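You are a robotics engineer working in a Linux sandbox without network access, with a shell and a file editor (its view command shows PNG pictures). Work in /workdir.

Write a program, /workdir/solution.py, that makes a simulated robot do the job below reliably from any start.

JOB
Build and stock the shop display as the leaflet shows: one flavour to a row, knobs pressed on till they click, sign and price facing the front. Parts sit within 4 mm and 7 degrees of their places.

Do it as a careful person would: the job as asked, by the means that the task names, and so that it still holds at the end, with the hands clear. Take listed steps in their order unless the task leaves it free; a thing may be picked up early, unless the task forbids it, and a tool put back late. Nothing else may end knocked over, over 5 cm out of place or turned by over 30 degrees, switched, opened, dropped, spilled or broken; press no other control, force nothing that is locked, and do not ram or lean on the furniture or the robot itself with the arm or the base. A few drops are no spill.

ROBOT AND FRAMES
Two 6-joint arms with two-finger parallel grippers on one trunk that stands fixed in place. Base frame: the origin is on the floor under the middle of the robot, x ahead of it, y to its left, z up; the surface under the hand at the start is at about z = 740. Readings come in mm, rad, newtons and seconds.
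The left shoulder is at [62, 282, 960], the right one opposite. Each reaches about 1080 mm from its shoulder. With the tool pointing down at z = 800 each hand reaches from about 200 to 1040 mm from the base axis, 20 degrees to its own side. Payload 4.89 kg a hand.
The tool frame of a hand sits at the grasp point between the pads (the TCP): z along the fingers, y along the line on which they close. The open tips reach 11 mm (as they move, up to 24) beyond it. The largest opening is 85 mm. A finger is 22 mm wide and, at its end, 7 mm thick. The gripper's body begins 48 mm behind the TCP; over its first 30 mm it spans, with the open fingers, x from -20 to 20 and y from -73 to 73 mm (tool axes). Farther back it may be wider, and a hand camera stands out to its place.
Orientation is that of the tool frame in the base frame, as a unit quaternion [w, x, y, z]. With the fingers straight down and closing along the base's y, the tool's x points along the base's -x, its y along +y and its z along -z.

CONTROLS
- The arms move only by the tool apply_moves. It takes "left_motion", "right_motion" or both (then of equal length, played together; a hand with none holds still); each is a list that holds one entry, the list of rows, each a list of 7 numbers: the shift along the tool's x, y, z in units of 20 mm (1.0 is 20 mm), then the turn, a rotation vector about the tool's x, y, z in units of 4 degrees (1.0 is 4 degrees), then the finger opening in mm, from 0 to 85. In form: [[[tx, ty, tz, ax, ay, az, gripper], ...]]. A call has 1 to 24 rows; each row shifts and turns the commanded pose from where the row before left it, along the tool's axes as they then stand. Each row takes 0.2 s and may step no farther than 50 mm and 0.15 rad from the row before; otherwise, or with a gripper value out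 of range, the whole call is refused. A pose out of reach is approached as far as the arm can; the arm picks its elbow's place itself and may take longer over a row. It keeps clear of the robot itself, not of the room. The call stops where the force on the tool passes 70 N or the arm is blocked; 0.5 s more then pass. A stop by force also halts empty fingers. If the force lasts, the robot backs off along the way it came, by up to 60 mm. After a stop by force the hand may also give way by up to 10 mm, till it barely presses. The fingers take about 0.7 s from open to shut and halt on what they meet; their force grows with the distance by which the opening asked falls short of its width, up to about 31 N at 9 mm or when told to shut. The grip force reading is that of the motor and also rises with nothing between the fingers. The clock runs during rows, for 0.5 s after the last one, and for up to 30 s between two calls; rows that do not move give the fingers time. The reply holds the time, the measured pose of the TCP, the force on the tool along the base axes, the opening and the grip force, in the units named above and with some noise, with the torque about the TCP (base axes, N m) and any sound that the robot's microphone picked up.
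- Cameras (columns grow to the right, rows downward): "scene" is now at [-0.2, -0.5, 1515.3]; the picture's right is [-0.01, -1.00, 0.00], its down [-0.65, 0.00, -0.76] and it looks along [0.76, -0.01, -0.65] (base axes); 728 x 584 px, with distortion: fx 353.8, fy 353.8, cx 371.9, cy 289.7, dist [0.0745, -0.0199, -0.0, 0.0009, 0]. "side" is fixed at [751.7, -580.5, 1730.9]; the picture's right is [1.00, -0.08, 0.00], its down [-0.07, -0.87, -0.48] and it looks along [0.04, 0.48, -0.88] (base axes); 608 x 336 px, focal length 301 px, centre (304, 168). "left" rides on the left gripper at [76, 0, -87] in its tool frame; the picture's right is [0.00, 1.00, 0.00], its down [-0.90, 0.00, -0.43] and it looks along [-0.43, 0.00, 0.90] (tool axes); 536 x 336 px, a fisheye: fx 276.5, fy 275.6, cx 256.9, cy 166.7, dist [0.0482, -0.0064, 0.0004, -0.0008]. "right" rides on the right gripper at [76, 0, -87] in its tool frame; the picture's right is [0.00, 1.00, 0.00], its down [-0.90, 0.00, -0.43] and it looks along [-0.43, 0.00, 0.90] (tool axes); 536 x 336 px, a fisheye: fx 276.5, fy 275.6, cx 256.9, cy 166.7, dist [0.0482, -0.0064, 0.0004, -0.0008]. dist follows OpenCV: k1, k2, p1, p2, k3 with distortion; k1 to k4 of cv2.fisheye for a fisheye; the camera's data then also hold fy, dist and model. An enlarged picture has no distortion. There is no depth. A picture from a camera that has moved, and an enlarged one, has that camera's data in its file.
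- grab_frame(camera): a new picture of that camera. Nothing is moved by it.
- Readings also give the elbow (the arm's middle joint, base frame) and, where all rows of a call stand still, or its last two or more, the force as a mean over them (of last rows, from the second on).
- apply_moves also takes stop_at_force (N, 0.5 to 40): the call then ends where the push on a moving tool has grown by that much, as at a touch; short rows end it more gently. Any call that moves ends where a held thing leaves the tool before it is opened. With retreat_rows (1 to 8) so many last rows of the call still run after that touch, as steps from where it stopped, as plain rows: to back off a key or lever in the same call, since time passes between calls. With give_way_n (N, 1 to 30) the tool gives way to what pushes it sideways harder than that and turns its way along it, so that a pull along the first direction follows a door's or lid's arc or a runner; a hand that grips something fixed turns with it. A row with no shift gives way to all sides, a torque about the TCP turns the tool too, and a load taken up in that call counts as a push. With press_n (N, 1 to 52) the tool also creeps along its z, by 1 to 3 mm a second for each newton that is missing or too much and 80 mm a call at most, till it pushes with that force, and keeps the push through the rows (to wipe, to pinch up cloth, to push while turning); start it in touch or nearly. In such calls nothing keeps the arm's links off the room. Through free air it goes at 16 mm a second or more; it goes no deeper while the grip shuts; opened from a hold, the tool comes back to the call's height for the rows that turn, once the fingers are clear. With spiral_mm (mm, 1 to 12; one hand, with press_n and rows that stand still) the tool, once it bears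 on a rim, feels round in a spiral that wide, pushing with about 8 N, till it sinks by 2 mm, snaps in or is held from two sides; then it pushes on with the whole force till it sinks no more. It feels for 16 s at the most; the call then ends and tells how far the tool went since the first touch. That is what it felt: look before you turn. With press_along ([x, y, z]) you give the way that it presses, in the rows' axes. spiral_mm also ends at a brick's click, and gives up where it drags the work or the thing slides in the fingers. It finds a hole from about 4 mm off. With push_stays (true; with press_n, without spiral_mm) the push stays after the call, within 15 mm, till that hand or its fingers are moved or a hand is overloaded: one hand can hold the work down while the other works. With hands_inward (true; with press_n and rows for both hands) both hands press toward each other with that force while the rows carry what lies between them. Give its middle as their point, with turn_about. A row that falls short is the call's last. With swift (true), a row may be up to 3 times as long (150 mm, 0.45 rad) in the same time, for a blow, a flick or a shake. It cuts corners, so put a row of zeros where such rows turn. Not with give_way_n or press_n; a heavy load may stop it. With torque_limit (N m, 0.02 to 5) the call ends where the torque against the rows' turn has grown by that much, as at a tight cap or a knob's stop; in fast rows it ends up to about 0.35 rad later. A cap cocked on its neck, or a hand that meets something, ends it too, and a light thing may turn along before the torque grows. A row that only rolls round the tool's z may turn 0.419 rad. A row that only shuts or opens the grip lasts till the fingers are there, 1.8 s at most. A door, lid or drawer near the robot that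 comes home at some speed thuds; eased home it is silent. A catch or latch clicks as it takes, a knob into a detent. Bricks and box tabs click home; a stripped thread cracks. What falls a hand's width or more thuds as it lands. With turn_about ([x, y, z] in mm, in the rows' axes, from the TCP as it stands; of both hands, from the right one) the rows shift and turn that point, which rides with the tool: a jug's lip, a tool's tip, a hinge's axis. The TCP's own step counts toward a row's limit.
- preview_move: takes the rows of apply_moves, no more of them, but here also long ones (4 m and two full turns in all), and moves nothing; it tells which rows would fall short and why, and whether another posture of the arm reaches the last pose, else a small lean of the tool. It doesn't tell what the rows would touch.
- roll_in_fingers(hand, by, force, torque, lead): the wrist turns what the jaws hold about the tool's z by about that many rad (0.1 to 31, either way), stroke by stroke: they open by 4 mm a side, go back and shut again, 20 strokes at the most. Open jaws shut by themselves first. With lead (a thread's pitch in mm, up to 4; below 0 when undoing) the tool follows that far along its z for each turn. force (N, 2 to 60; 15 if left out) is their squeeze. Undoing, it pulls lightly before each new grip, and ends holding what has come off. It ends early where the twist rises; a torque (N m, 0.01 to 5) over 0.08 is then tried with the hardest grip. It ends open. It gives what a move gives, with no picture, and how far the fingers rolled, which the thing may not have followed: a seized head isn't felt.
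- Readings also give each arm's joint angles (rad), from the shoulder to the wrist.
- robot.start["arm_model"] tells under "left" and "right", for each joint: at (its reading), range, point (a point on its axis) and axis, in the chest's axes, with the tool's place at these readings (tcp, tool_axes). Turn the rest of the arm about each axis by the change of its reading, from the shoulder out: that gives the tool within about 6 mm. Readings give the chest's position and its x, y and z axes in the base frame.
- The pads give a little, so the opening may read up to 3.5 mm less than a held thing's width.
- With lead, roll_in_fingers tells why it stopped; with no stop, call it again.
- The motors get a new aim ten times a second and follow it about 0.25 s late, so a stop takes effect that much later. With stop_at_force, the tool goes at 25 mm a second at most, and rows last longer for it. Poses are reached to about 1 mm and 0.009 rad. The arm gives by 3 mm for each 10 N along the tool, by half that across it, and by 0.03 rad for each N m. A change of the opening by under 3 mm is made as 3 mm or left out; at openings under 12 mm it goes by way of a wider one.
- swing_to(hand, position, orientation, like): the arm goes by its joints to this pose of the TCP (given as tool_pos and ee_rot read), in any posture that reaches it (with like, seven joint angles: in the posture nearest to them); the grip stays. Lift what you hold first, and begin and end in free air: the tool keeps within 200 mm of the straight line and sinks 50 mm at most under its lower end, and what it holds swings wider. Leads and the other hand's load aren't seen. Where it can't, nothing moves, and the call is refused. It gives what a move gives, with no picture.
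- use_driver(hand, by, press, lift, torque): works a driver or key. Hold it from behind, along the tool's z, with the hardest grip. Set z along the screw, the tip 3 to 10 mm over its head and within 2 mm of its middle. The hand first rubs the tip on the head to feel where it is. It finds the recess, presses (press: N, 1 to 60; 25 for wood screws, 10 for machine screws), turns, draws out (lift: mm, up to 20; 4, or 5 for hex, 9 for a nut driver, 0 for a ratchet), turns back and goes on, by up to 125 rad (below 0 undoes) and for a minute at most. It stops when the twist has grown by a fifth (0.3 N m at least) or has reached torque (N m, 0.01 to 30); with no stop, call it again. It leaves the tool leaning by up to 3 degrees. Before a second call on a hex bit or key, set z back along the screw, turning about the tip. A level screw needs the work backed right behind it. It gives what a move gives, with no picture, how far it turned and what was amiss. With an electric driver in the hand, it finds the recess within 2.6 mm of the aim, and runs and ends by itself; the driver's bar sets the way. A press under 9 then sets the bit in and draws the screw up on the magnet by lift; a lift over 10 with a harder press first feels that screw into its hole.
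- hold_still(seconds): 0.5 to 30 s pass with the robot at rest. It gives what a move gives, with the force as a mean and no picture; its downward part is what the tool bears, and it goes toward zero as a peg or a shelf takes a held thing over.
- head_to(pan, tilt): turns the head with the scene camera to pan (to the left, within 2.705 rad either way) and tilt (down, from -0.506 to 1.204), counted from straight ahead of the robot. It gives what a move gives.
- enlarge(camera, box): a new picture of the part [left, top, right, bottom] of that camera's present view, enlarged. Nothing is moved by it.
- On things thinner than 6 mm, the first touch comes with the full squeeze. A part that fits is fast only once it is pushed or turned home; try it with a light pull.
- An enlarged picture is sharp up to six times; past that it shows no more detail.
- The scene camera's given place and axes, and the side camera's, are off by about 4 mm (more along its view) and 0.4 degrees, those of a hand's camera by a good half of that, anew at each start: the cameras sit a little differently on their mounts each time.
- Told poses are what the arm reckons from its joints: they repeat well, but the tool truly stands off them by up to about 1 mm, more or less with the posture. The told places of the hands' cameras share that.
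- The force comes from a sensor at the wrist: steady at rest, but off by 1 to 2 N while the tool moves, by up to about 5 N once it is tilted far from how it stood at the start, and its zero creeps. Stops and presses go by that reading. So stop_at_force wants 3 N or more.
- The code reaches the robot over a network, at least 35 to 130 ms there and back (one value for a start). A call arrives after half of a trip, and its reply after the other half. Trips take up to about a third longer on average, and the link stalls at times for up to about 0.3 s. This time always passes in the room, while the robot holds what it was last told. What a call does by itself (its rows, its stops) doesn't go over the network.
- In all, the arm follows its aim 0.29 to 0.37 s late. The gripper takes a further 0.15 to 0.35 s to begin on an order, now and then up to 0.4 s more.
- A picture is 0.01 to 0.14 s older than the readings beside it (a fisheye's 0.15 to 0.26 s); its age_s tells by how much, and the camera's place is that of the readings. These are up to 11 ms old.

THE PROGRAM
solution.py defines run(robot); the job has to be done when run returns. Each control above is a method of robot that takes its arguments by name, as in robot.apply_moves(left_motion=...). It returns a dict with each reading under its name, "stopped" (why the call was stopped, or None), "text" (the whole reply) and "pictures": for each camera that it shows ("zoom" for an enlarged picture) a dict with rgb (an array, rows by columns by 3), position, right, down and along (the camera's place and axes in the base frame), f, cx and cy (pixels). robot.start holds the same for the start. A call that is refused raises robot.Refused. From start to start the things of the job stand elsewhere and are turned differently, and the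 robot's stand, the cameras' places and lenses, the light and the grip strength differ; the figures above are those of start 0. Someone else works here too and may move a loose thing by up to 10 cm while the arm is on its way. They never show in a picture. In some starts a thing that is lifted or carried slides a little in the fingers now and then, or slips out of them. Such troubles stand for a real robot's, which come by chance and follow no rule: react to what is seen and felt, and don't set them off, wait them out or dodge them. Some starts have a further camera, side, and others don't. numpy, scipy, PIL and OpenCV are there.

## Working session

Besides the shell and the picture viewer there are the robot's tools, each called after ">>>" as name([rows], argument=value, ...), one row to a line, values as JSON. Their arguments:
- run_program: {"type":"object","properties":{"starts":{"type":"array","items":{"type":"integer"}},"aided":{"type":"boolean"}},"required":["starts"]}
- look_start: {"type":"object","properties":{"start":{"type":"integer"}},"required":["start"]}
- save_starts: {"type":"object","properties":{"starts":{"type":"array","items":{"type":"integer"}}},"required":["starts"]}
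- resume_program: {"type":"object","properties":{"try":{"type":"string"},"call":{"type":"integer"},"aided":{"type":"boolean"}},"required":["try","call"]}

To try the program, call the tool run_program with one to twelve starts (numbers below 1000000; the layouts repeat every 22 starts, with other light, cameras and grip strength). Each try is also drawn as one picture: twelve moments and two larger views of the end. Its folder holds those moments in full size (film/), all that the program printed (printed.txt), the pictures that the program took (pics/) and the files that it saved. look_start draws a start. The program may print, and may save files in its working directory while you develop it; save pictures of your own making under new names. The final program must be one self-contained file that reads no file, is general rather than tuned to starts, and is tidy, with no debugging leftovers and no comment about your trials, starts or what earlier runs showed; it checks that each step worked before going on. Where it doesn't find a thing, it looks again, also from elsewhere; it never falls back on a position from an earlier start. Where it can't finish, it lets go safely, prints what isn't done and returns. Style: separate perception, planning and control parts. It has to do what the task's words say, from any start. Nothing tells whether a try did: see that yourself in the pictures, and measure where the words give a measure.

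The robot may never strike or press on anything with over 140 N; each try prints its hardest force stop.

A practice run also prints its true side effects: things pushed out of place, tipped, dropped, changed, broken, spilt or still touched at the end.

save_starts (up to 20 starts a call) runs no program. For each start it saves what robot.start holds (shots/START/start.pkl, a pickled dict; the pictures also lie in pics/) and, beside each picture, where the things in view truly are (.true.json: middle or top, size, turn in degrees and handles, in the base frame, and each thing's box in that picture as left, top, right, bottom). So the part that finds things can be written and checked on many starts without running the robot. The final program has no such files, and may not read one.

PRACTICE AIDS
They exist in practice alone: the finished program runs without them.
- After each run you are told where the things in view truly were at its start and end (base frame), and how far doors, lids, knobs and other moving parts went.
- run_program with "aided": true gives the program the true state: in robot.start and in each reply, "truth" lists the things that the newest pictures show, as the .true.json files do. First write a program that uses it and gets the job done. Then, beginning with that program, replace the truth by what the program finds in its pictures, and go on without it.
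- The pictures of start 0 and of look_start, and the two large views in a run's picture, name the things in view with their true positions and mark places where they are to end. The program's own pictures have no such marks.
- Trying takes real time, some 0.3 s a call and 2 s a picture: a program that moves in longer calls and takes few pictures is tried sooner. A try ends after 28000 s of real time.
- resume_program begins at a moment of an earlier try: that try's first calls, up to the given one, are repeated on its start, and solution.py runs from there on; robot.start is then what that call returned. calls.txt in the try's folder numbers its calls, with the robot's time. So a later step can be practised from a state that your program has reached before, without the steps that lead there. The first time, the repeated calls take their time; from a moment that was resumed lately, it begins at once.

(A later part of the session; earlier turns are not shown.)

```bash
cd /workdir && cat src/f_control.py; sed -n 1,300p src/g_job.py
```

```text
# ======================================================================================
# Control: the arms
# ======================================================================================

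class Trouble(Exception):
    """A step did not go as it should."""


def pose_reading(reply, name):
    rotation = Rotation.from_quat(np.roll(reply[name + "_ee_rot"], -1))
    return make_pose(reply[name + "_tool_pos"], rotation.as_matrix())


class Arm(Kinematics):
    """Drives one arm and keeps its commanded pose, its readings and what it holds."""

    def __init__(self, robot, name):
        super().__init__(name, robot.start)
        self.robot = robot
        self.load = self.hold = self.firm_hold = self.load_width = None
        self.heard_click = False
        self.read(robot.start)
        self.command, self.opening = self.pose, FULL_OPENING

    def read(self, reply):
        self.pose = pose_reading(reply, self.name)
        self.gap = reply[self.name + "_finger_gap"]
        self.force = np.array(reply[self.name + "_wrist_force"])
        self.heard_click |= any(sound in str(reply.get("heard")) for sound in ("snap", "click"))
        if self.load:
            self.load.pose = self.pose @ self.hold

    def solids(self):
        return self.outline(self.pose, min(self.gap, FULL_OPENING))

    def play(self, poses, rest=0, **options):
        """Commands the poses, a row each, and then some rows at rest; returns the last reply."""
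        poses = list(poses)
        poses += (poses[-1:] or [self.command]) * rest
        for first in range(0, len(poses), 24):
            batch = poses[first:first + 24]
            steps = inverse(np.array([self.command] + batch[:-1])) @ np.array(batch)
            rows = np.c_[steps[:, :3, 3] / 20, rotvec_of(steps) / (4 * DEG), np.full(len(batch), self.opening)]
            reply = self.robot.apply_moves(**{self.name + "_motion": [rows.tolist()]}, **options)
            self.read(reply)
            self.command = self.pose if reply["stopped"] or "press_n" in options else batch[-1]
            trace(self, reply, options)  #D
            if self.load and (abs(self.gap - self.load_width) > 4 or "left the tool" in str(reply["stopped"])):
                raise Trouble(f"the {self.load.kind.name} slipped in the fingers")
            if reply["stopped"]:
                break
        error = inverse(self.command) @ self.pose
        if rest > 1 and length(self.force) < 6 and (length(error[:3, 3]) > 3 or length(rotvec_of(error)) > 0.02):
            note("adrift", error[:3, 3], rotvec_of(error) / DEG)  #D
            self.command = self.pose  # at rest in free air the hand is where the robot's own aim is
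        return reply

    def travel(self, waypoints):
        """Goes through free air along the waypoints, easing in and out."""
        fine = np.vstack([self.coordinates(self.command), along_path(waypoints, 3.0, 0.009)])
        picks, speed = [0], 0
        while picks[-1] < len(fine) - 1:
            left = len(fine) - 1 - picks[-1]
            speed = min(speed + 4, 13, int(np.sqrt(6 * left)) + 1, left)
            picks.append(picks[-1] + speed)
        reply = self.play(tool_poses(fine[picks[1:]]), rest=2)
        if reply["stopped"]:
            raise Trouble(f"the {self.name} arm stopped: {reply['stopped']}")

    def glide(self, motion, step, rest=0, **options):
        """Moves the commanded pose by a small motion, given in the base frame, in rows of a given length."""
        start, end = self.command, motion @ self.command
        rotvec, way = rotvec_of(motion), (end - start)[:3, 3]
        count = int(max(length(way) / step, length(rotvec) / 0.04)) + 1
        poses = [shift(*way * part) @ turn(rotvec * part, start[:3, 3]) @ start
                 for part in np.arange(1, count + 1) / count]
        return self.play(poses, rest, **options)

    def settle(self, goal, marks=((0, 0, 15),), tolerance=0.4, tries=5):
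        """Brings marks that ride with the tool to where they are at the goal, going by the readings."""
        marks, wanted = np.array(marks, float), transform(goal, marks)
        for attempt in range(tries):
            error = length(transform(self.pose, marks) - wanted).max()
            if error < tolerance * (1 + 0.25 * attempt):
                break
            motion = goal @ inverse(self.pose)
            if attempt:
                middle = transform(self.pose, marks).mean(0)
                rotvec = rotvec_of(motion) * 0.7 * (len(marks) > 1)
                motion = shift(*0.7 * (wanted.mean(0) - middle)) @ turn(rotvec, middle)
            reply = self.glide(motion, 10.0, rest=1)
            if reply["stopped"]:
                raise Trouble(f"the {self.name} arm stopped: {reply['stopped']}")
        note("settle", attempt, (transform(self.pose, marks) - wanted).ravel())  #D

    def rise(self, height, step=12.0):
        level = self.command[2, 3] + height
        for _ in range(2):
            if abs(level - self.command[2, 3]) > 3:
                self.glide(shift(z=level - self.command[2, 3]), step, rest=2)

    def feel_down(self, depth, force, step=2.5):
        """Goes straight down, but no farther than to a touch; tells whether it touched."""
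        return bool(self.glide(shift(z=-depth), step, rest=2, stop_at_force=force)["stopped"])

    def press_down(self, force, **options):
        return self.play([], rest=8, press_n=force, press_along=(-self.pose[2, :3]).tolist(), **options)

    def set_fingers(self, opening):
        opening, before = float(np.clip(opening, 0, FULL_OPENING)), self.opening
        self.opening = opening
        if opening != before:
            self.play([], rest=3)

    def take(self, thing, hold):
        self.load, self.hold, self.firm_hold, self.load_width = thing, hold, hold, self.gap
        thing.pose = self.pose @ hold

    def let_go(self, opening):
        self.load = None
        self.set_fingers(opening)


# ======================================================================================
# Control: getting about and looking around
# ======================================================================================

class Scout:
    """Moves the hands through free air and keeps the knowledge of the table up to date."""

    def __init__(self, robot):
        self.arms = [Arm(robot, name) for name in ("left", "right")]
        self.eyes = Eyes(robot, self.arms)
        self.world = World()
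        self.planner = Planner(self.world, self.arms)
        self.dismissed = []  # points that looked odd from afar but held no part
        self.puzzling = []  # points where a part seemed to be but a close look didn't bear it out
        self.vain_surveys = 0

    def move(self, arm, goal):
        path = self.planner.route(arm, arm.command, goal, max(arm.gap, arm.opening), arm.load, arm.hold)
        if path is None:
            raise Trouble(f"no free way for the {arm.name} arm")
        arm.travel(path)

    def park(self, *arms):
        for arm in arms:
            if length((arm.pose - parking_pose(arm))[:3, 3]) > 20:
                self.move(arm, parking_pose(arm))

    def go(self, arm, goal):
        """Takes an arm, with what it holds, to a pose, once the other is out of the way."""
        self.park(*(other for other in self.arms if other is not arm))
        self.move(arm, goal)

    def arms_by_nearness(self, point):
        return sorted(self.arms, key=lambda arm: length(arm.shoulder - point))

    def look_at(self, arm, target, distance, yaw=0.0):
        """A view of a point from a hand, at about that distance, or None if the hand can't get there."""
        for tool in (viewpoint(arm, target, distance + more, yaw) for more in (0, 45, 90)):
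            if tool is not None and hand_gaps(arm, tool[None], FULL_OPENING, self.planner.obstacles())[0] > 20:
                self.go(arm, tool)
                arm.set_fingers(FULL_OPENING)
                return self.eyes.from_hand(arm)
        return None

    def look_around(self, target, distance):
        """Close views of a point from two sides."""
        views = []
        for arm, yaw in itertools.product(self.arms_by_nearness(target), (-55, 55, 0, -110, 110)):
            if len(views) < 2:
                views += filter(None, [self.look_at(arm, target, distance, yaw * DEG)])
        if not views:
            raise Trouble("no hand gets near enough to look")
        return views

    def identify(self, point, kinds, instead_of=None):
        """Looks at a point from close by and takes note of the part that lies there; tells if there is one."""
        world, size = self.world, max(kind.size.max() for kind in kinds)
        head_view = self.eyes.from_head(point + (60 + size / 2) * lattice((-1, 1), (-1, 1), (0, 0.5)))
        views = self.look_around(point, 210 + 0.4 * size)
        world.things, hints = world.others(instead_of), [instead_of.pose] if instead_of else []
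        _, thing = max((world.identify(views, head_view, point, kind, hints) for kind in kinds), key=lambda option: option[0])
        note("identified", *((thing.kind.name, "up %.2f" % thing.pose[2, 2], thing.middle()) if thing else (None, point)))  #D
        if thing:
            world.things.append(thing)
        return thing is not None

    def inspect(self, thing):
        """Makes sure which way up and round a part is; one that turns up at the same spot again is taken as it seems."""
        if any(length(thing.middle() - point) < 10 for point in self.puzzling):
            thing.sure = True
        elif not self.identify(thing.middle(), [thing.kind], thing):
            self.world.upset = True
            self.puzzling.append(thing.middle())
            raise Trouble(f"the {thing.kind.name} is not seen from close by")

    def sweep(self):
        """Views of the table from the hands, one after another, for as long as parts are missing."""
        middle = self.world.table.mean(0)
        for (x, yaw), y in itertools.product(((100, 0), (-170, 0), (160, 70), (-60, -70)), (0, -330, 330)):
            target = np.r_[middle + (x, y), TABLE]
            arm = self.arms_by_nearness(target)[0]
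            if self.world.missing() and (view := self.look_at(arm, target, 380, yaw * DEG)):
                yield view

    def find_base(self, overview):
        """Finds the base and, roughly, the parts around it."""
        world = self.world
        world.things, world.table = [], find_table(overview)
        if seen := sight_base(overview, world.table):
            world.things.append(Thing(BASE, on_table(seen.pose)))
            self.eyes.line_up(overview, seen.pose, world.base.pose)
        for view in itertools.chain([overview], self.sweep()):
            world.find_missing(view)
            if world.base:
                return world.base
        raise Trouble("the base is not to be seen")

    def calibrate(self):
        """Tunes the cameras on the base, and finds the table and the parts."""
        self.park(*self.arms)
        overview = self.eyes.overview()
        base = self.find_base(overview)
        views = [view for arm, yaw in itertools.product(self.arms, (-60, 0, 60))
                 if (view := self.look_at(arm, base.middle(), 300, yaw * DEG))]
        if not self.eyes.calibrate(base, overview, views):
            raise Trouble("the cameras don't agree on the base")
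        self.world.things, self.world.table = [base], find_table(overview)
        for view in [overview] + views:
            self.world.find_missing(view)

    def lost_kinds(self):
        return [kind for kind in self.world.missing() if kind in PINCHES]

    def track_down(self, view):
        """Takes a close look at what a view leaves unexplained, as long as parts are missing."""
        for _ in range(4):
            points = [point for point in self.world.strays(view)
                      if all(length((point - other)[:2]) > 25 for other in self.dismissed)] if self.lost_kinds() else []
            if not points:
                return
            self.world.upset = True
            if not self.identify(points[0], self.lost_kinds()):
                self.dismissed.append(points[0])

    def survey(self):
        """Looks over the table from the head and, as long as parts are missing, from the hands."""
        world = self.world
        self.park(*self.arms)
        view = self.eyes.overview()
        if not world.display_stands(view) and not world.find_display(view):
            raise Trouble("the display is not to be seen")
        world.check_loose(view)
        self.track_down(view)
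        place = world.next_place()
        if world.upset and place and place.kind in self.lost_kinds():
            self.identify(transform(world.goal(place), place.kind.middle), [place.kind])
        for view in self.sweep():
            world.check_loose(view)
            self.track_down(view)
        if self.lost_kinds():
            self.dismissed, self.vain_surveys = [], self.vain_surveys + 1
        else:
            world.upset, self.vain_surveys = False, 0


# ======================================================================================
# Control: handling the parts
# ======================================================================================

class Handler:
    """Picks parts up, and puts them down or into their places."""

    def __init__(self, scout):
        self.scout, self.eyes, self.world, self.planner = scout, scout.eyes, scout.world, scout.planner

    def check_target(self, arm, thing, tolerance):
        """Whether a look from the hand shows a part where it was expected, or None if it doesn't tell."""
        expected = thing.pose
        if thing.kind is SIGN:
            span = thing.middle() + lattice((-150, 150), (-150, 150), (-60, 60))
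            self.world.check_loose(self.eyes.from_head(span), thing.middle())
            if length((thing.pose - expected)[:3, 3]) < 4:
                thing.pose = expected
        view, from_head = self.eyes.from_hand(arm), thing.pose
        if thing.kind is BASE:
            seen = self.world.fit_display([view])
            self.world.check_loose(view)
        else:
            seen = thing in self.world.check_loose(view, thing.middle()) or (thing in self.world.things and None)
        if thing.kind is SIGN and thing.upright:  # its ends are out of the hand's view
            thing.pose = thing.pose @ shift((inverse(thing.pose) @ from_head)[0, 3])
        return seen and bool(misfit(thing.kind, thing.pose, expected)[0] < tolerance)

    def grasp(self, transfer):
        """Closes the fingers on a part; returns its pose in the tool's frame."""
        arm, thing, grip = transfer.arm, transfer.thing, transfer.grip
        name, lift = thing.kind.name, lift_height(thing.kind)
        relative = inverse(thing.pose) @ transfer.start
        opening = arm.opening = min(grip.width + transfer.spare_opening, FULL_OPENING)
        self.scout.go(arm, raised(transfer.start @ grip.tool, lift))
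        if self.check_target(arm, thing, 12) is False:
            raise Trouble(f"the {name} is not where it was")
        tool = thing.pose @ relative @ grip.tool
        if hand_gaps(arm, tool[None], opening, self.planner.obstacles(thing))[0] < 0.3:
            raise Trouble(f"no room to take the {name}")
        arm.settle(raised(tool, lift), tolerance=1.0, tries=1)
        if arm.feel_down(lift - 2, 7.0, 5.0) or self.check_target(arm, thing, 3.5) is False:
            arm.rise(tool[2, 3] + lift - arm.pose[2, 3])
            self.check_target(arm, thing, 0)
            raise Trouble(f"the {name} has moved")
        arm.settle(thing.pose @ relative @ grip.tool, tolerance=0.7, tries=2)
        hold = inverse(arm.pose) @ thing.pose @ relative
        arm.set_fingers(0)
        note("gripped", name, arm.gap, hold[:3, 3] - inverse(grip.tool)[:3, 3])  #D
        if not grip.width - 5 < arm.gap < grip.width + 3:
            arm.set_fingers(opening)
            arm.rise(lift)
            if thing.kind is not BASE:
                self.world.forget(thing, fallen=True)
            raise Trouble(f"the fingers missed the {name}")
        return shift(y=-transform(hold @ grip.tool, EZ * 15)[1]) @ hold

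    def pick(self, transfer):
        self.planner.tried.append((transfer.arm, transfer.grip))
        transfer.arm.take(transfer.thing, self.grasp(transfer))
        self.planner.tried.clear()
        self.world.held = transfer.thing
        transfer.arm.rise(lift_height(transfer.thing.kind))

    def check_hold(self, arm, views):
        """Finds how the part sits in the fingers."""
        arm.load.pose = arm.pose @ arm.firm_hold
        seen, slid = self.world.fit_held(views, arm.pose)
        if not seen:
            raise Trouble(f"the {arm.load.kind.name} is not seen in the fingers")
        arm.hold = inverse(arm.pose) @ arm.load.pose
        if slid:
            arm.firm_hold = arm.hold

    def release(self, arm):
        lift = lift_height(arm.load.kind)
        self.world.held = None
        arm.let_go(arm.load_width + RELEASE_GAP)
        arm.rise(lift, 10.0)

    def put_down(self, transfer):
        """Stands the held part on the table."""
        arm, thing, lift = transfer.arm, transfer.thing, lift_height(transfer.thing.kind)
        self.scout.go(arm, raised(transfer.end @ transfer.grip.tool, lift))
        if self.world.fit_held([self.eyes.from_hand(arm)], arm.pose)[0]:
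            arm.hold = inverse(arm.pose) @ thing.pose
        arm.settle(raised(transfer.end, lift - 10) @ inverse(arm.hold), tolerance=1.0, tries=1)
        if not arm.feel_down(lift - 18, 8.0, 5.0):
            arm.feel_down(20, 5.0, 2.0)
        self.release(arm)
        thing.pose = shift(*(thing.pose - transfer.end)[:2, 3]) @ transfer.end
        thing.sure = transfer.start[2, 2] > 0.8 and thing.upright
        if not self.check_target(arm, thing, 12) and thing in self.world.things:
            thing.sure = False

    def views_of(self, arm, kind):
        """The hand's view and, for the long parts, the head's as well."""
        if kind not in (SHELF, SIGN):
            return [self.eyes.from_hand(arm)]
        return [self.eyes.from_hand(arm, 215), self.eyes.from_head(self.world.display_span(150 if kind is SHELF else 250))]

    def align(self, arm, place, twist, height):
        """Looks, and brings the held part to a height above its place; returns how far off it was."""
        world = self.world
        views = self.views_of(arm, place.kind)
        if not world.fit_display(views) and not world.find_display(views[0]):
            raise Trouble("the display is not where it was")
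        world.fit_seated(views, [support.thing for support in place.supports])
        self.check_hold(arm, views)
        goal = world.goal(place) @ twist
        ends = np.outer((-PEG_X, PEG_X) if place.kind in (SHELF, SIGN) else (0,), EX)
        off = length(transform(raised(goal, height), ends) - transform(arm.load.pose, ends)).max()
        above = arm.load.pose[2, 3] - goal[2, 3]
        if length((goal - arm.load.pose)[:2, 3]) > 12:
            self.scout.move(arm, raised(goal @ inverse(arm.hold), max(above, lift_height(place.kind))))
            return off
        if above > height + 5:
            arm.glide(raised(goal, above) @ inverse(arm.load.pose), 10.0)
            if arm.feel_down(above - height, 8.0, 5.0):
                arm.rise(8)
                return off
        arm.settle(raised(goal, height) @ inverse(arm.hold), transform(arm.hold, ends))
        return off

    def insert(self, arm, place, twist):
        """Lowers the held part into its place till it rests there."""
        hover, tight = place.depth + 4, place.kind is KNOB
        for attempt in range(4):
            for _ in range(4):
                if self.align(arm, place, twist, hover) < 2.5:
                    break
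            level = self.world.goal(place)[2, 3]
            touched = arm.feel_down(hover + 6, 6.0, 2.0)
            short = arm.load.pose[2, 3] - level
            note("insert", place.name, touched, short, arm.force)  #D
            if 2.5 < short < hover and (attempt or tight):
                arm.press_down(9.0, spiral_mm=4.0)
                short = arm.load.pose[2, 3] - level
                note("spiral", short)  #D
            if short < (4 if attempt or tight else 2.5):
                return
            arm.rise(max(hover - short, 5))
        raise Trouble(f"the {place.name} doesn't go in")

    def push_knob(self, arm, knob, stance):
        """Presses a knob home with the tips of the shut fingers."""
        tool = turn(swing(stance[:3, 2], -EZ), stance[:3, 3]) @ stance
        if arm.slack(raised(tool[None], LIFT))[0] < 5:
            tool = stance.copy()
        tool[:3, 3] = transform(knob.pose, EZ * KNOB.size[2]) - tool[:3, 2] * tip_reach(0)
        self.scout.go(arm, raised(tool, 50))
        arm.set_fingers(0)
        if arm.feel_down(60, 6.0, 4.0):
```

```bash
cd /workdir && sed -n 300,540p src/g_job.py; cat src/z_debug.py
```

```text
        if arm.feel_down(60, 6.0, 4.0):
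            arm.press_down(45.0)
        note("push", arm.heard_click)  #D
        arm.rise(LIFT)
        arm.set_fingers(FULL_OPENING / 2)

    def check_seat(self, arm, thing, expected):
        """Finds where a part has come to rest, from more sides if in doubt; tells whether it was seen."""
        views = self.views_of(arm, thing.kind)
        self.world.fit_display(views)
        thing.pose = expected
        seen, sure = self.world.fit_placed(views, thing)
        if not sure:
            thing.pose = expected
            views = self.scout.look_around(thing.middle(), 230 + 0.4 * thing.kind.size.max())
            seen, _ = self.world.fit_placed(views, thing)
        return seen

    def fit(self, transfer, place):
        """Takes a part to its place and checks that it sits there."""
        arm, thing, world = transfer.arm, transfer.thing, self.world
        twist = inverse(world.goal(place)) @ transfer.end
        self.pick(transfer)
        self.scout.go(arm, raised(world.goal(place) @ twist @ transfer.grip.tool, lift_height(thing.kind)))
        arm.heard_click = False
        self.insert(arm, place, twist)
        if place.kind is KNOB:
            arm.press_down(32.0)
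            note("press", arm.heard_click, arm.load.pose[2, 3] - world.goal(place)[2, 3], arm.force)  #D
        self.release(arm)
        seen = self.check_seat(arm, thing, world.goal(place) @ twist)
        if place.kind is KNOB and seen and not arm.heard_click and length((thing.pose - world.goal(place))[:2, 3]) < 3:
            self.push_knob(arm, thing, transfer.end @ transfer.grip.tool)
            seen = self.check_seat(arm, thing, world.goal(place) @ twist)
        if place.kind is KNOB and arm.heard_click:
            thing.pose, place.clicked = world.goal(place), True
        elif not seen:
            world.forget(thing, fallen=True)
            raise Trouble(f"the {place.name} is not seen in its place")
        elif not world.in_place(thing, place):
            raise Trouble(f"the {place.name} doesn't sit right")
        place.thing = thing

    def slide_base(self, transfer):
        """Pinches the base between two pockets and draws it over the table."""
        arm, world = transfer.arm, self.world
        self.grasp(transfer)
        hold = inverse(arm.pose) @ world.base.pose
        track = self.planner.base_track(transfer.end) @ inverse(world.base.pose) @ arm.command
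        arm.play(tool_poses(along_path([arm.coordinates(pose) for pose in track], 5.0, 0.025)), rest=2, stop_at_force=20.0)
        world.move_display(arm.pose @ hold)
        arm.set_fingers(transfer.grip.width + transfer.spare_opening)
        arm.rise(LIFT)
        view = self.eyes.from_hand(arm)
        if not world.fit_display([view], 10.0) and not world.find_display(view):
            raise Trouble("the base is not where it was drawn")

    def free_hand(self, arm):
        """After a trouble: stands what the hand still holds on the table, or notes that it is lost."""
        thing, arm.load = arm.load, None
        arm.play([], rest=6)
        if arm.gap > 3:
            arm.take(thing, arm.hold)
            arm.rise(max(TABLE + 170 - arm.pose[2, 3], 10))
            if transfer := self.planner.drop_off(arm):
                self.put_down(transfer)
                return
            arm.feel_down(arm.pose[2, 3] - TABLE, 5.0, 5.0)
            self.release(arm)
        else:
            self.world.held = None
            arm.rise(25)
        self.world.forget(thing, fallen=True)


# ======================================================================================
# Control: the job
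# ======================================================================================

class Job:
    """Carries out the leaflet's steps in their order, and takes up the thread after a trouble."""

    PATIENCE = 30  # moves that may pass without one more part in its place

    def __init__(self, robot):
        self.scout = Scout(robot)
        self.handler = Handler(self.scout)
        self.setbacks, self.last_setback = (Trouble, robot.Refused, ValueError, cv2.error), None
        self.arms, self.world, self.planner = self.scout.arms, self.scout.world, self.scout.planner
        self.calibrated = self.checked = False
        self.base_goal = None

    def put_aside(self, transfer):
        self.handler.pick(transfer)
        self.handler.put_down(transfer)
        self.planner.moved_aside.append(transfer.thing)

    def base_is_handy(self):
        pose = self.world.base.pose
        if self.base_goal is not None and misfit(BASE, pose, self.base_goal)[0] < 15:
            return misfit(BASE, pose, self.base_goal)[1] < 5 * DEG
        return self.planner.stretch(pose[None])[0] < 1 and abs(wrap(yaw_of(pose) + np.pi / 2)) < 12 * DEG

    def set_out_base(self):
        """One move toward having the base within reach and facing the robot."""
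        planner = self.planner
        goal = self.base_goal = planner.base_goal()
        note("base goal", goal[:2, 3], yaw_of(goal) / DEG)  #D
        in_the_way = planner.in_the_way(goal)
        if in_the_way:
            room = [BASE.solids[0].moved(pose) for pose in planner.base_track(goal)]
            transfer = first_of(planner.clear_away(thing, room) for thing in in_the_way)
            if transfer is None:
                raise Trouble("no room can be made for the base")
            self.put_aside(transfer)
        elif transfer := planner.base_grip(goal):
            self.handler.slide_base(transfer)

    def fill(self, place):
        """One move toward filling a place."""
        world, kind = self.world, place.kind
        if not world.loose(kind):
            raise Trouble(f"no {kind.name} is to be found")
        transfer, final = self.planner.next_transfer(place)
        if transfer is None:
            for thing in world.loose(kind):
                thing.sure = False
            self.planner.moved_aside.clear()
            raise Trouble(f"no way to get at the {kind.name}")
        note("plan", place.name, final, transfer.thing.kind.name, transfer.arm.name, transfer.cost, transfer.arm.coordinates(transfer.end @ transfer.grip.tool)[3:] / DEG)  #D
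        if final:
            self.handler.fit(transfer, place)
        else:
            self.put_aside(transfer)

    def check_display(self):
        """Looks the finished display over, and reopens the places whose parts don't sit right."""
        world = self.world
        self.scout.park(*self.arms)
        front = self.scout.eyes.from_head(world.display_span())
        views = self.scout.look_around(transform(world.base.pose, (0, 0, 60)), 340)
        world.fit_display(views + [front])
        carrying = [support for place in world.places for support in place.supports]
        for place in world.places:
            thing, expected = place.thing, place.thing.pose
            if place in carrying or place.clicked:
                continue
            if not world.fit_placed(views, thing)[1]:
                thing.pose = expected
                if not world.fit_placed(self.scout.look_around(thing.middle(), 250), thing)[0]:
                    world.forget(thing, fallen=True)
                    continue
            if place.kind in (SIGN, PRICE):
                world.check_side(front, thing)
            if not world.in_place(thing, place):
                place.thing = None
        self.checked = all(place.thing for place in world.places)

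    def next_move(self):
        world = self.world
        place = world.next_place()
        unsure = [thing for thing in world.loose(*PINCHES) if not thing.sure]
        if not self.calibrated:
            self.scout.calibrate()
            self.calibrated = True
            if world.missing():
                self.scout.survey()
        elif place is None:
            self.check_display()
        elif unsure:
            self.scout.inspect(unsure[0])
        elif landed := [thing for thing in world.loose(place.kind) if thing.kind is not KNOB and world.in_place(thing, place)]:
            place.thing = landed[0]
        elif transfer := self.planner.tidy_up():
            note("plan tidy False", transfer.thing.kind.name, transfer.arm.name, transfer.cost, transfer.start[:3, 2], transfer.end[:3, 2], transfer.end[:3, 3])  #D
            self.put_aside(transfer)
        elif not self.base_is_handy() and not any(thing.kind in TUBS for thing in world.fitted()):
            self.set_out_base()
        else:
            self.fill(place)

    def free_hands(self):
        for arm in self.arms:
            if arm.load:
                self.handler.free_hand(arm)

    def recover(self, troubles):
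        self.free_hands()
        for arm in self.arms:
            if troubles > 1 and arm.pose[2, 3] < TABLE + 200:
                arm.rise(30)
        if self.calibrated and (troubles > 1 or self.world.missing()):
            self.scout.survey()

    def attempt(self, action, *arguments):
        """Carries out an action; tells whether it went without trouble."""
        try:
            action(*arguments)
        except self.setbacks as setback:
            note("TROUBLE", setback, "" if isinstance(setback, Trouble) else __import__("traceback").format_exc())  #D
            self.last_setback = setback
            return False
        return True

    def work(self):
        most, idle, troubles = 0, 0, 0
        while not self.checked and idle < self.PATIENCE and self.scout.vain_surveys < 4:
            ready = not troubles or self.attempt(self.recover, troubles)
            troubles = 0 if ready and self.attempt(self.next_move) else troubles + 1
            fitted = len(self.world.fitted())
            most, idle = max(most, fitted), 0 if fitted > most else idle + 1

    def finish(self):
        """Lets go, clears the hands away and prints whatever isn't done."""
        reason = self.last_setback
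        for _ in range(3):
            if self.attempt(self.free_hands) and self.attempt(self.scout.park, *self.arms):
                break
        places = self.world.places
        undone = [place.name + " not in its place" for place in places if not place.thing]
        undone += [place.name + " not heard to click" for place in places
                   if place.kind is KNOB and place.thing and not place.clicked]
        if undone or not self.checked:
            print("Not done:", ", ".join(undone) or "the last check", f"(last trouble: {reason})")
        else:
            print("The display is built and stocked.")


def run(robot):
    job = Job(robot)
    start_notes(job)  #D
    job.work()
    job.finish()


# development only
import pickle as _pickle
_D = dict(job=None, clock=0.0, n=0, file=None)
def _fmt(a):
    try: return _fmt0(a)
    except Exception: return str(a)
def _guarded(run):
    def wrapped(robot):
        try: run(robot)
        except Exception:
            import traceback; text = traceback.format_exc(); note("CRASH", text)
            raise SystemExit("CRASH " + " | ".join(text.splitlines()[-4:])[:300])
    return wrapped
def _fmt0(a):
    if isinstance(a, (float, np.floating)): return "%.2f" % a
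    if isinstance(a, (np.ndarray, tuple)): return "[" + " ".join("%.1f" % v if abs(v) > 0.3 or isinstance(a, np.ndarray) else "%.3f" % v for v in np.ravel(a)) + "]"
    return str(a)
def note(*a):
    with open("log.txt", "a") as f: f.write("%.0f " % _D["clock"] + " ".join(_fmt(x) for x in a) + "\n")
def delta(frame, a, b):
    d = inverse(frame) @ b @ inverse(a) @ frame
    return np.r_[d[:3, 3], rotvec_of(d) / DEG]
import time as _time
_T0 = _time.time()
def trace(arm, reply, options):
    if reply["clock"] > 2600 or _time.time() - _T0 > 2400: raise SystemExit("watchdog")
    _D["clock"] = reply["clock"]; _D["n"] += 1
    extra = {k: v for k, v in reply.items() if not k.startswith(("left", "right", "chest", "head", "stopped")) and k not in ("text", "clock", "pictures", "stopped", "truth")}
    with open("moves.txt", "a") as f:
        f.write("#%d %.1f %s %s %s gap %.1f F %s T %s %s %s %s\n" % (_D["n"], reply["clock"], arm.name[0], _fmt(arm.pose[:3, 3]), _fmt(arm.pose[:3, 3] - arm.command[:3, 3]), arm.gap, _fmt(arm.force), reply[arm.name + "_wrist_torque"], options or "", (reply["stopped"] or "")[:75], extra or ""))
    if extra or (reply["stopped"] and "stop_at_force" not in options): note("REPLY", reply["stopped"], extra)
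def start_notes(job): _D["job"] = job
def snapshot(view):
    _D["n"] += 1; w = _D["job"].world
    note("pic", _D["n"], view.camera)
    with open("snaps.pkl", "ab") as f:
        _pickle.dump(dict(n=_D["n"], camera=view.camera, jpg=cv2.imencode(".jpg", view.rgb[..., ::-1], [1, 95])[1], pose=view.pose, f=view.focal, c=view.centre, tone=view.tone,
                          arms=[(a.name, a.pose, a.gap) for a in _D["job"].arms], table=w.table, held=w.things.index(w.held) if w.held in w.things else None,
                          fitted=[w.things.index(p.thing) if p.thing else None for p in w.places], things=[(t.kind.name, t.pose) for t in w.things]), f)
class Faulty:
    """Practice only: lets go of a carried part in mid-air, as a slip would."""
    def __init__(self, robot, chances):
        self.robot, self.chances, self.force = robot, dict(chances), False
        self.rng = np.random.default_rng(int(abs(sum(robot.start["left_tool_pos"]) * 1000)) + int(robot.start["pictures"]["scene"]["rgb"].sum() % 100000))
    def __getattr__(self, name): return getattr(self.robot, name)
    def apply_moves(self, **kw):
        job = _D["job"]; key = next(k for k in kw if k.endswith("_motion")); rows = kw[key][0]
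        arm = next(a for a in job.arms if key.startswith(a.name))
        moving = sum(any(abs(v) > 1e-6 for v in r[:6]) for r in rows)
        if arm.load and len(kw) == 1 and moving >= 6 and rows[0][6] == 0:
            name = arm.load.kind.name; chance = self.chances.get(name, self.chances.get(name.split()[-1], 0))
            if self.force or self.rng.random() < chance:
                for k in (name, name.split()[-1]):
                    if k in self.chances: self.chances[k] *= 0.5
                k = max(moving - 4, 2) if self.force else int(self.rng.integers(2, moving))
                rows = [r[:6] + [0.0 if i < k else min(arm.load_width + 14, 85)] for i, r in enumerate(rows[:k + 3])]
                self.robot.apply_moves(**{key: [rows]})
                reply = dict(self.robot.apply_moves(**{key: [[[0.0] * 7] * 3]}))
                reply["stopped"] = "injected: the held thing left the tool"
                note("INJECTED", name, reply[arm.name + "_tool_pos"])
                return reply
        return self.robot.apply_moves(**kw)
run = _guarded(run)
```

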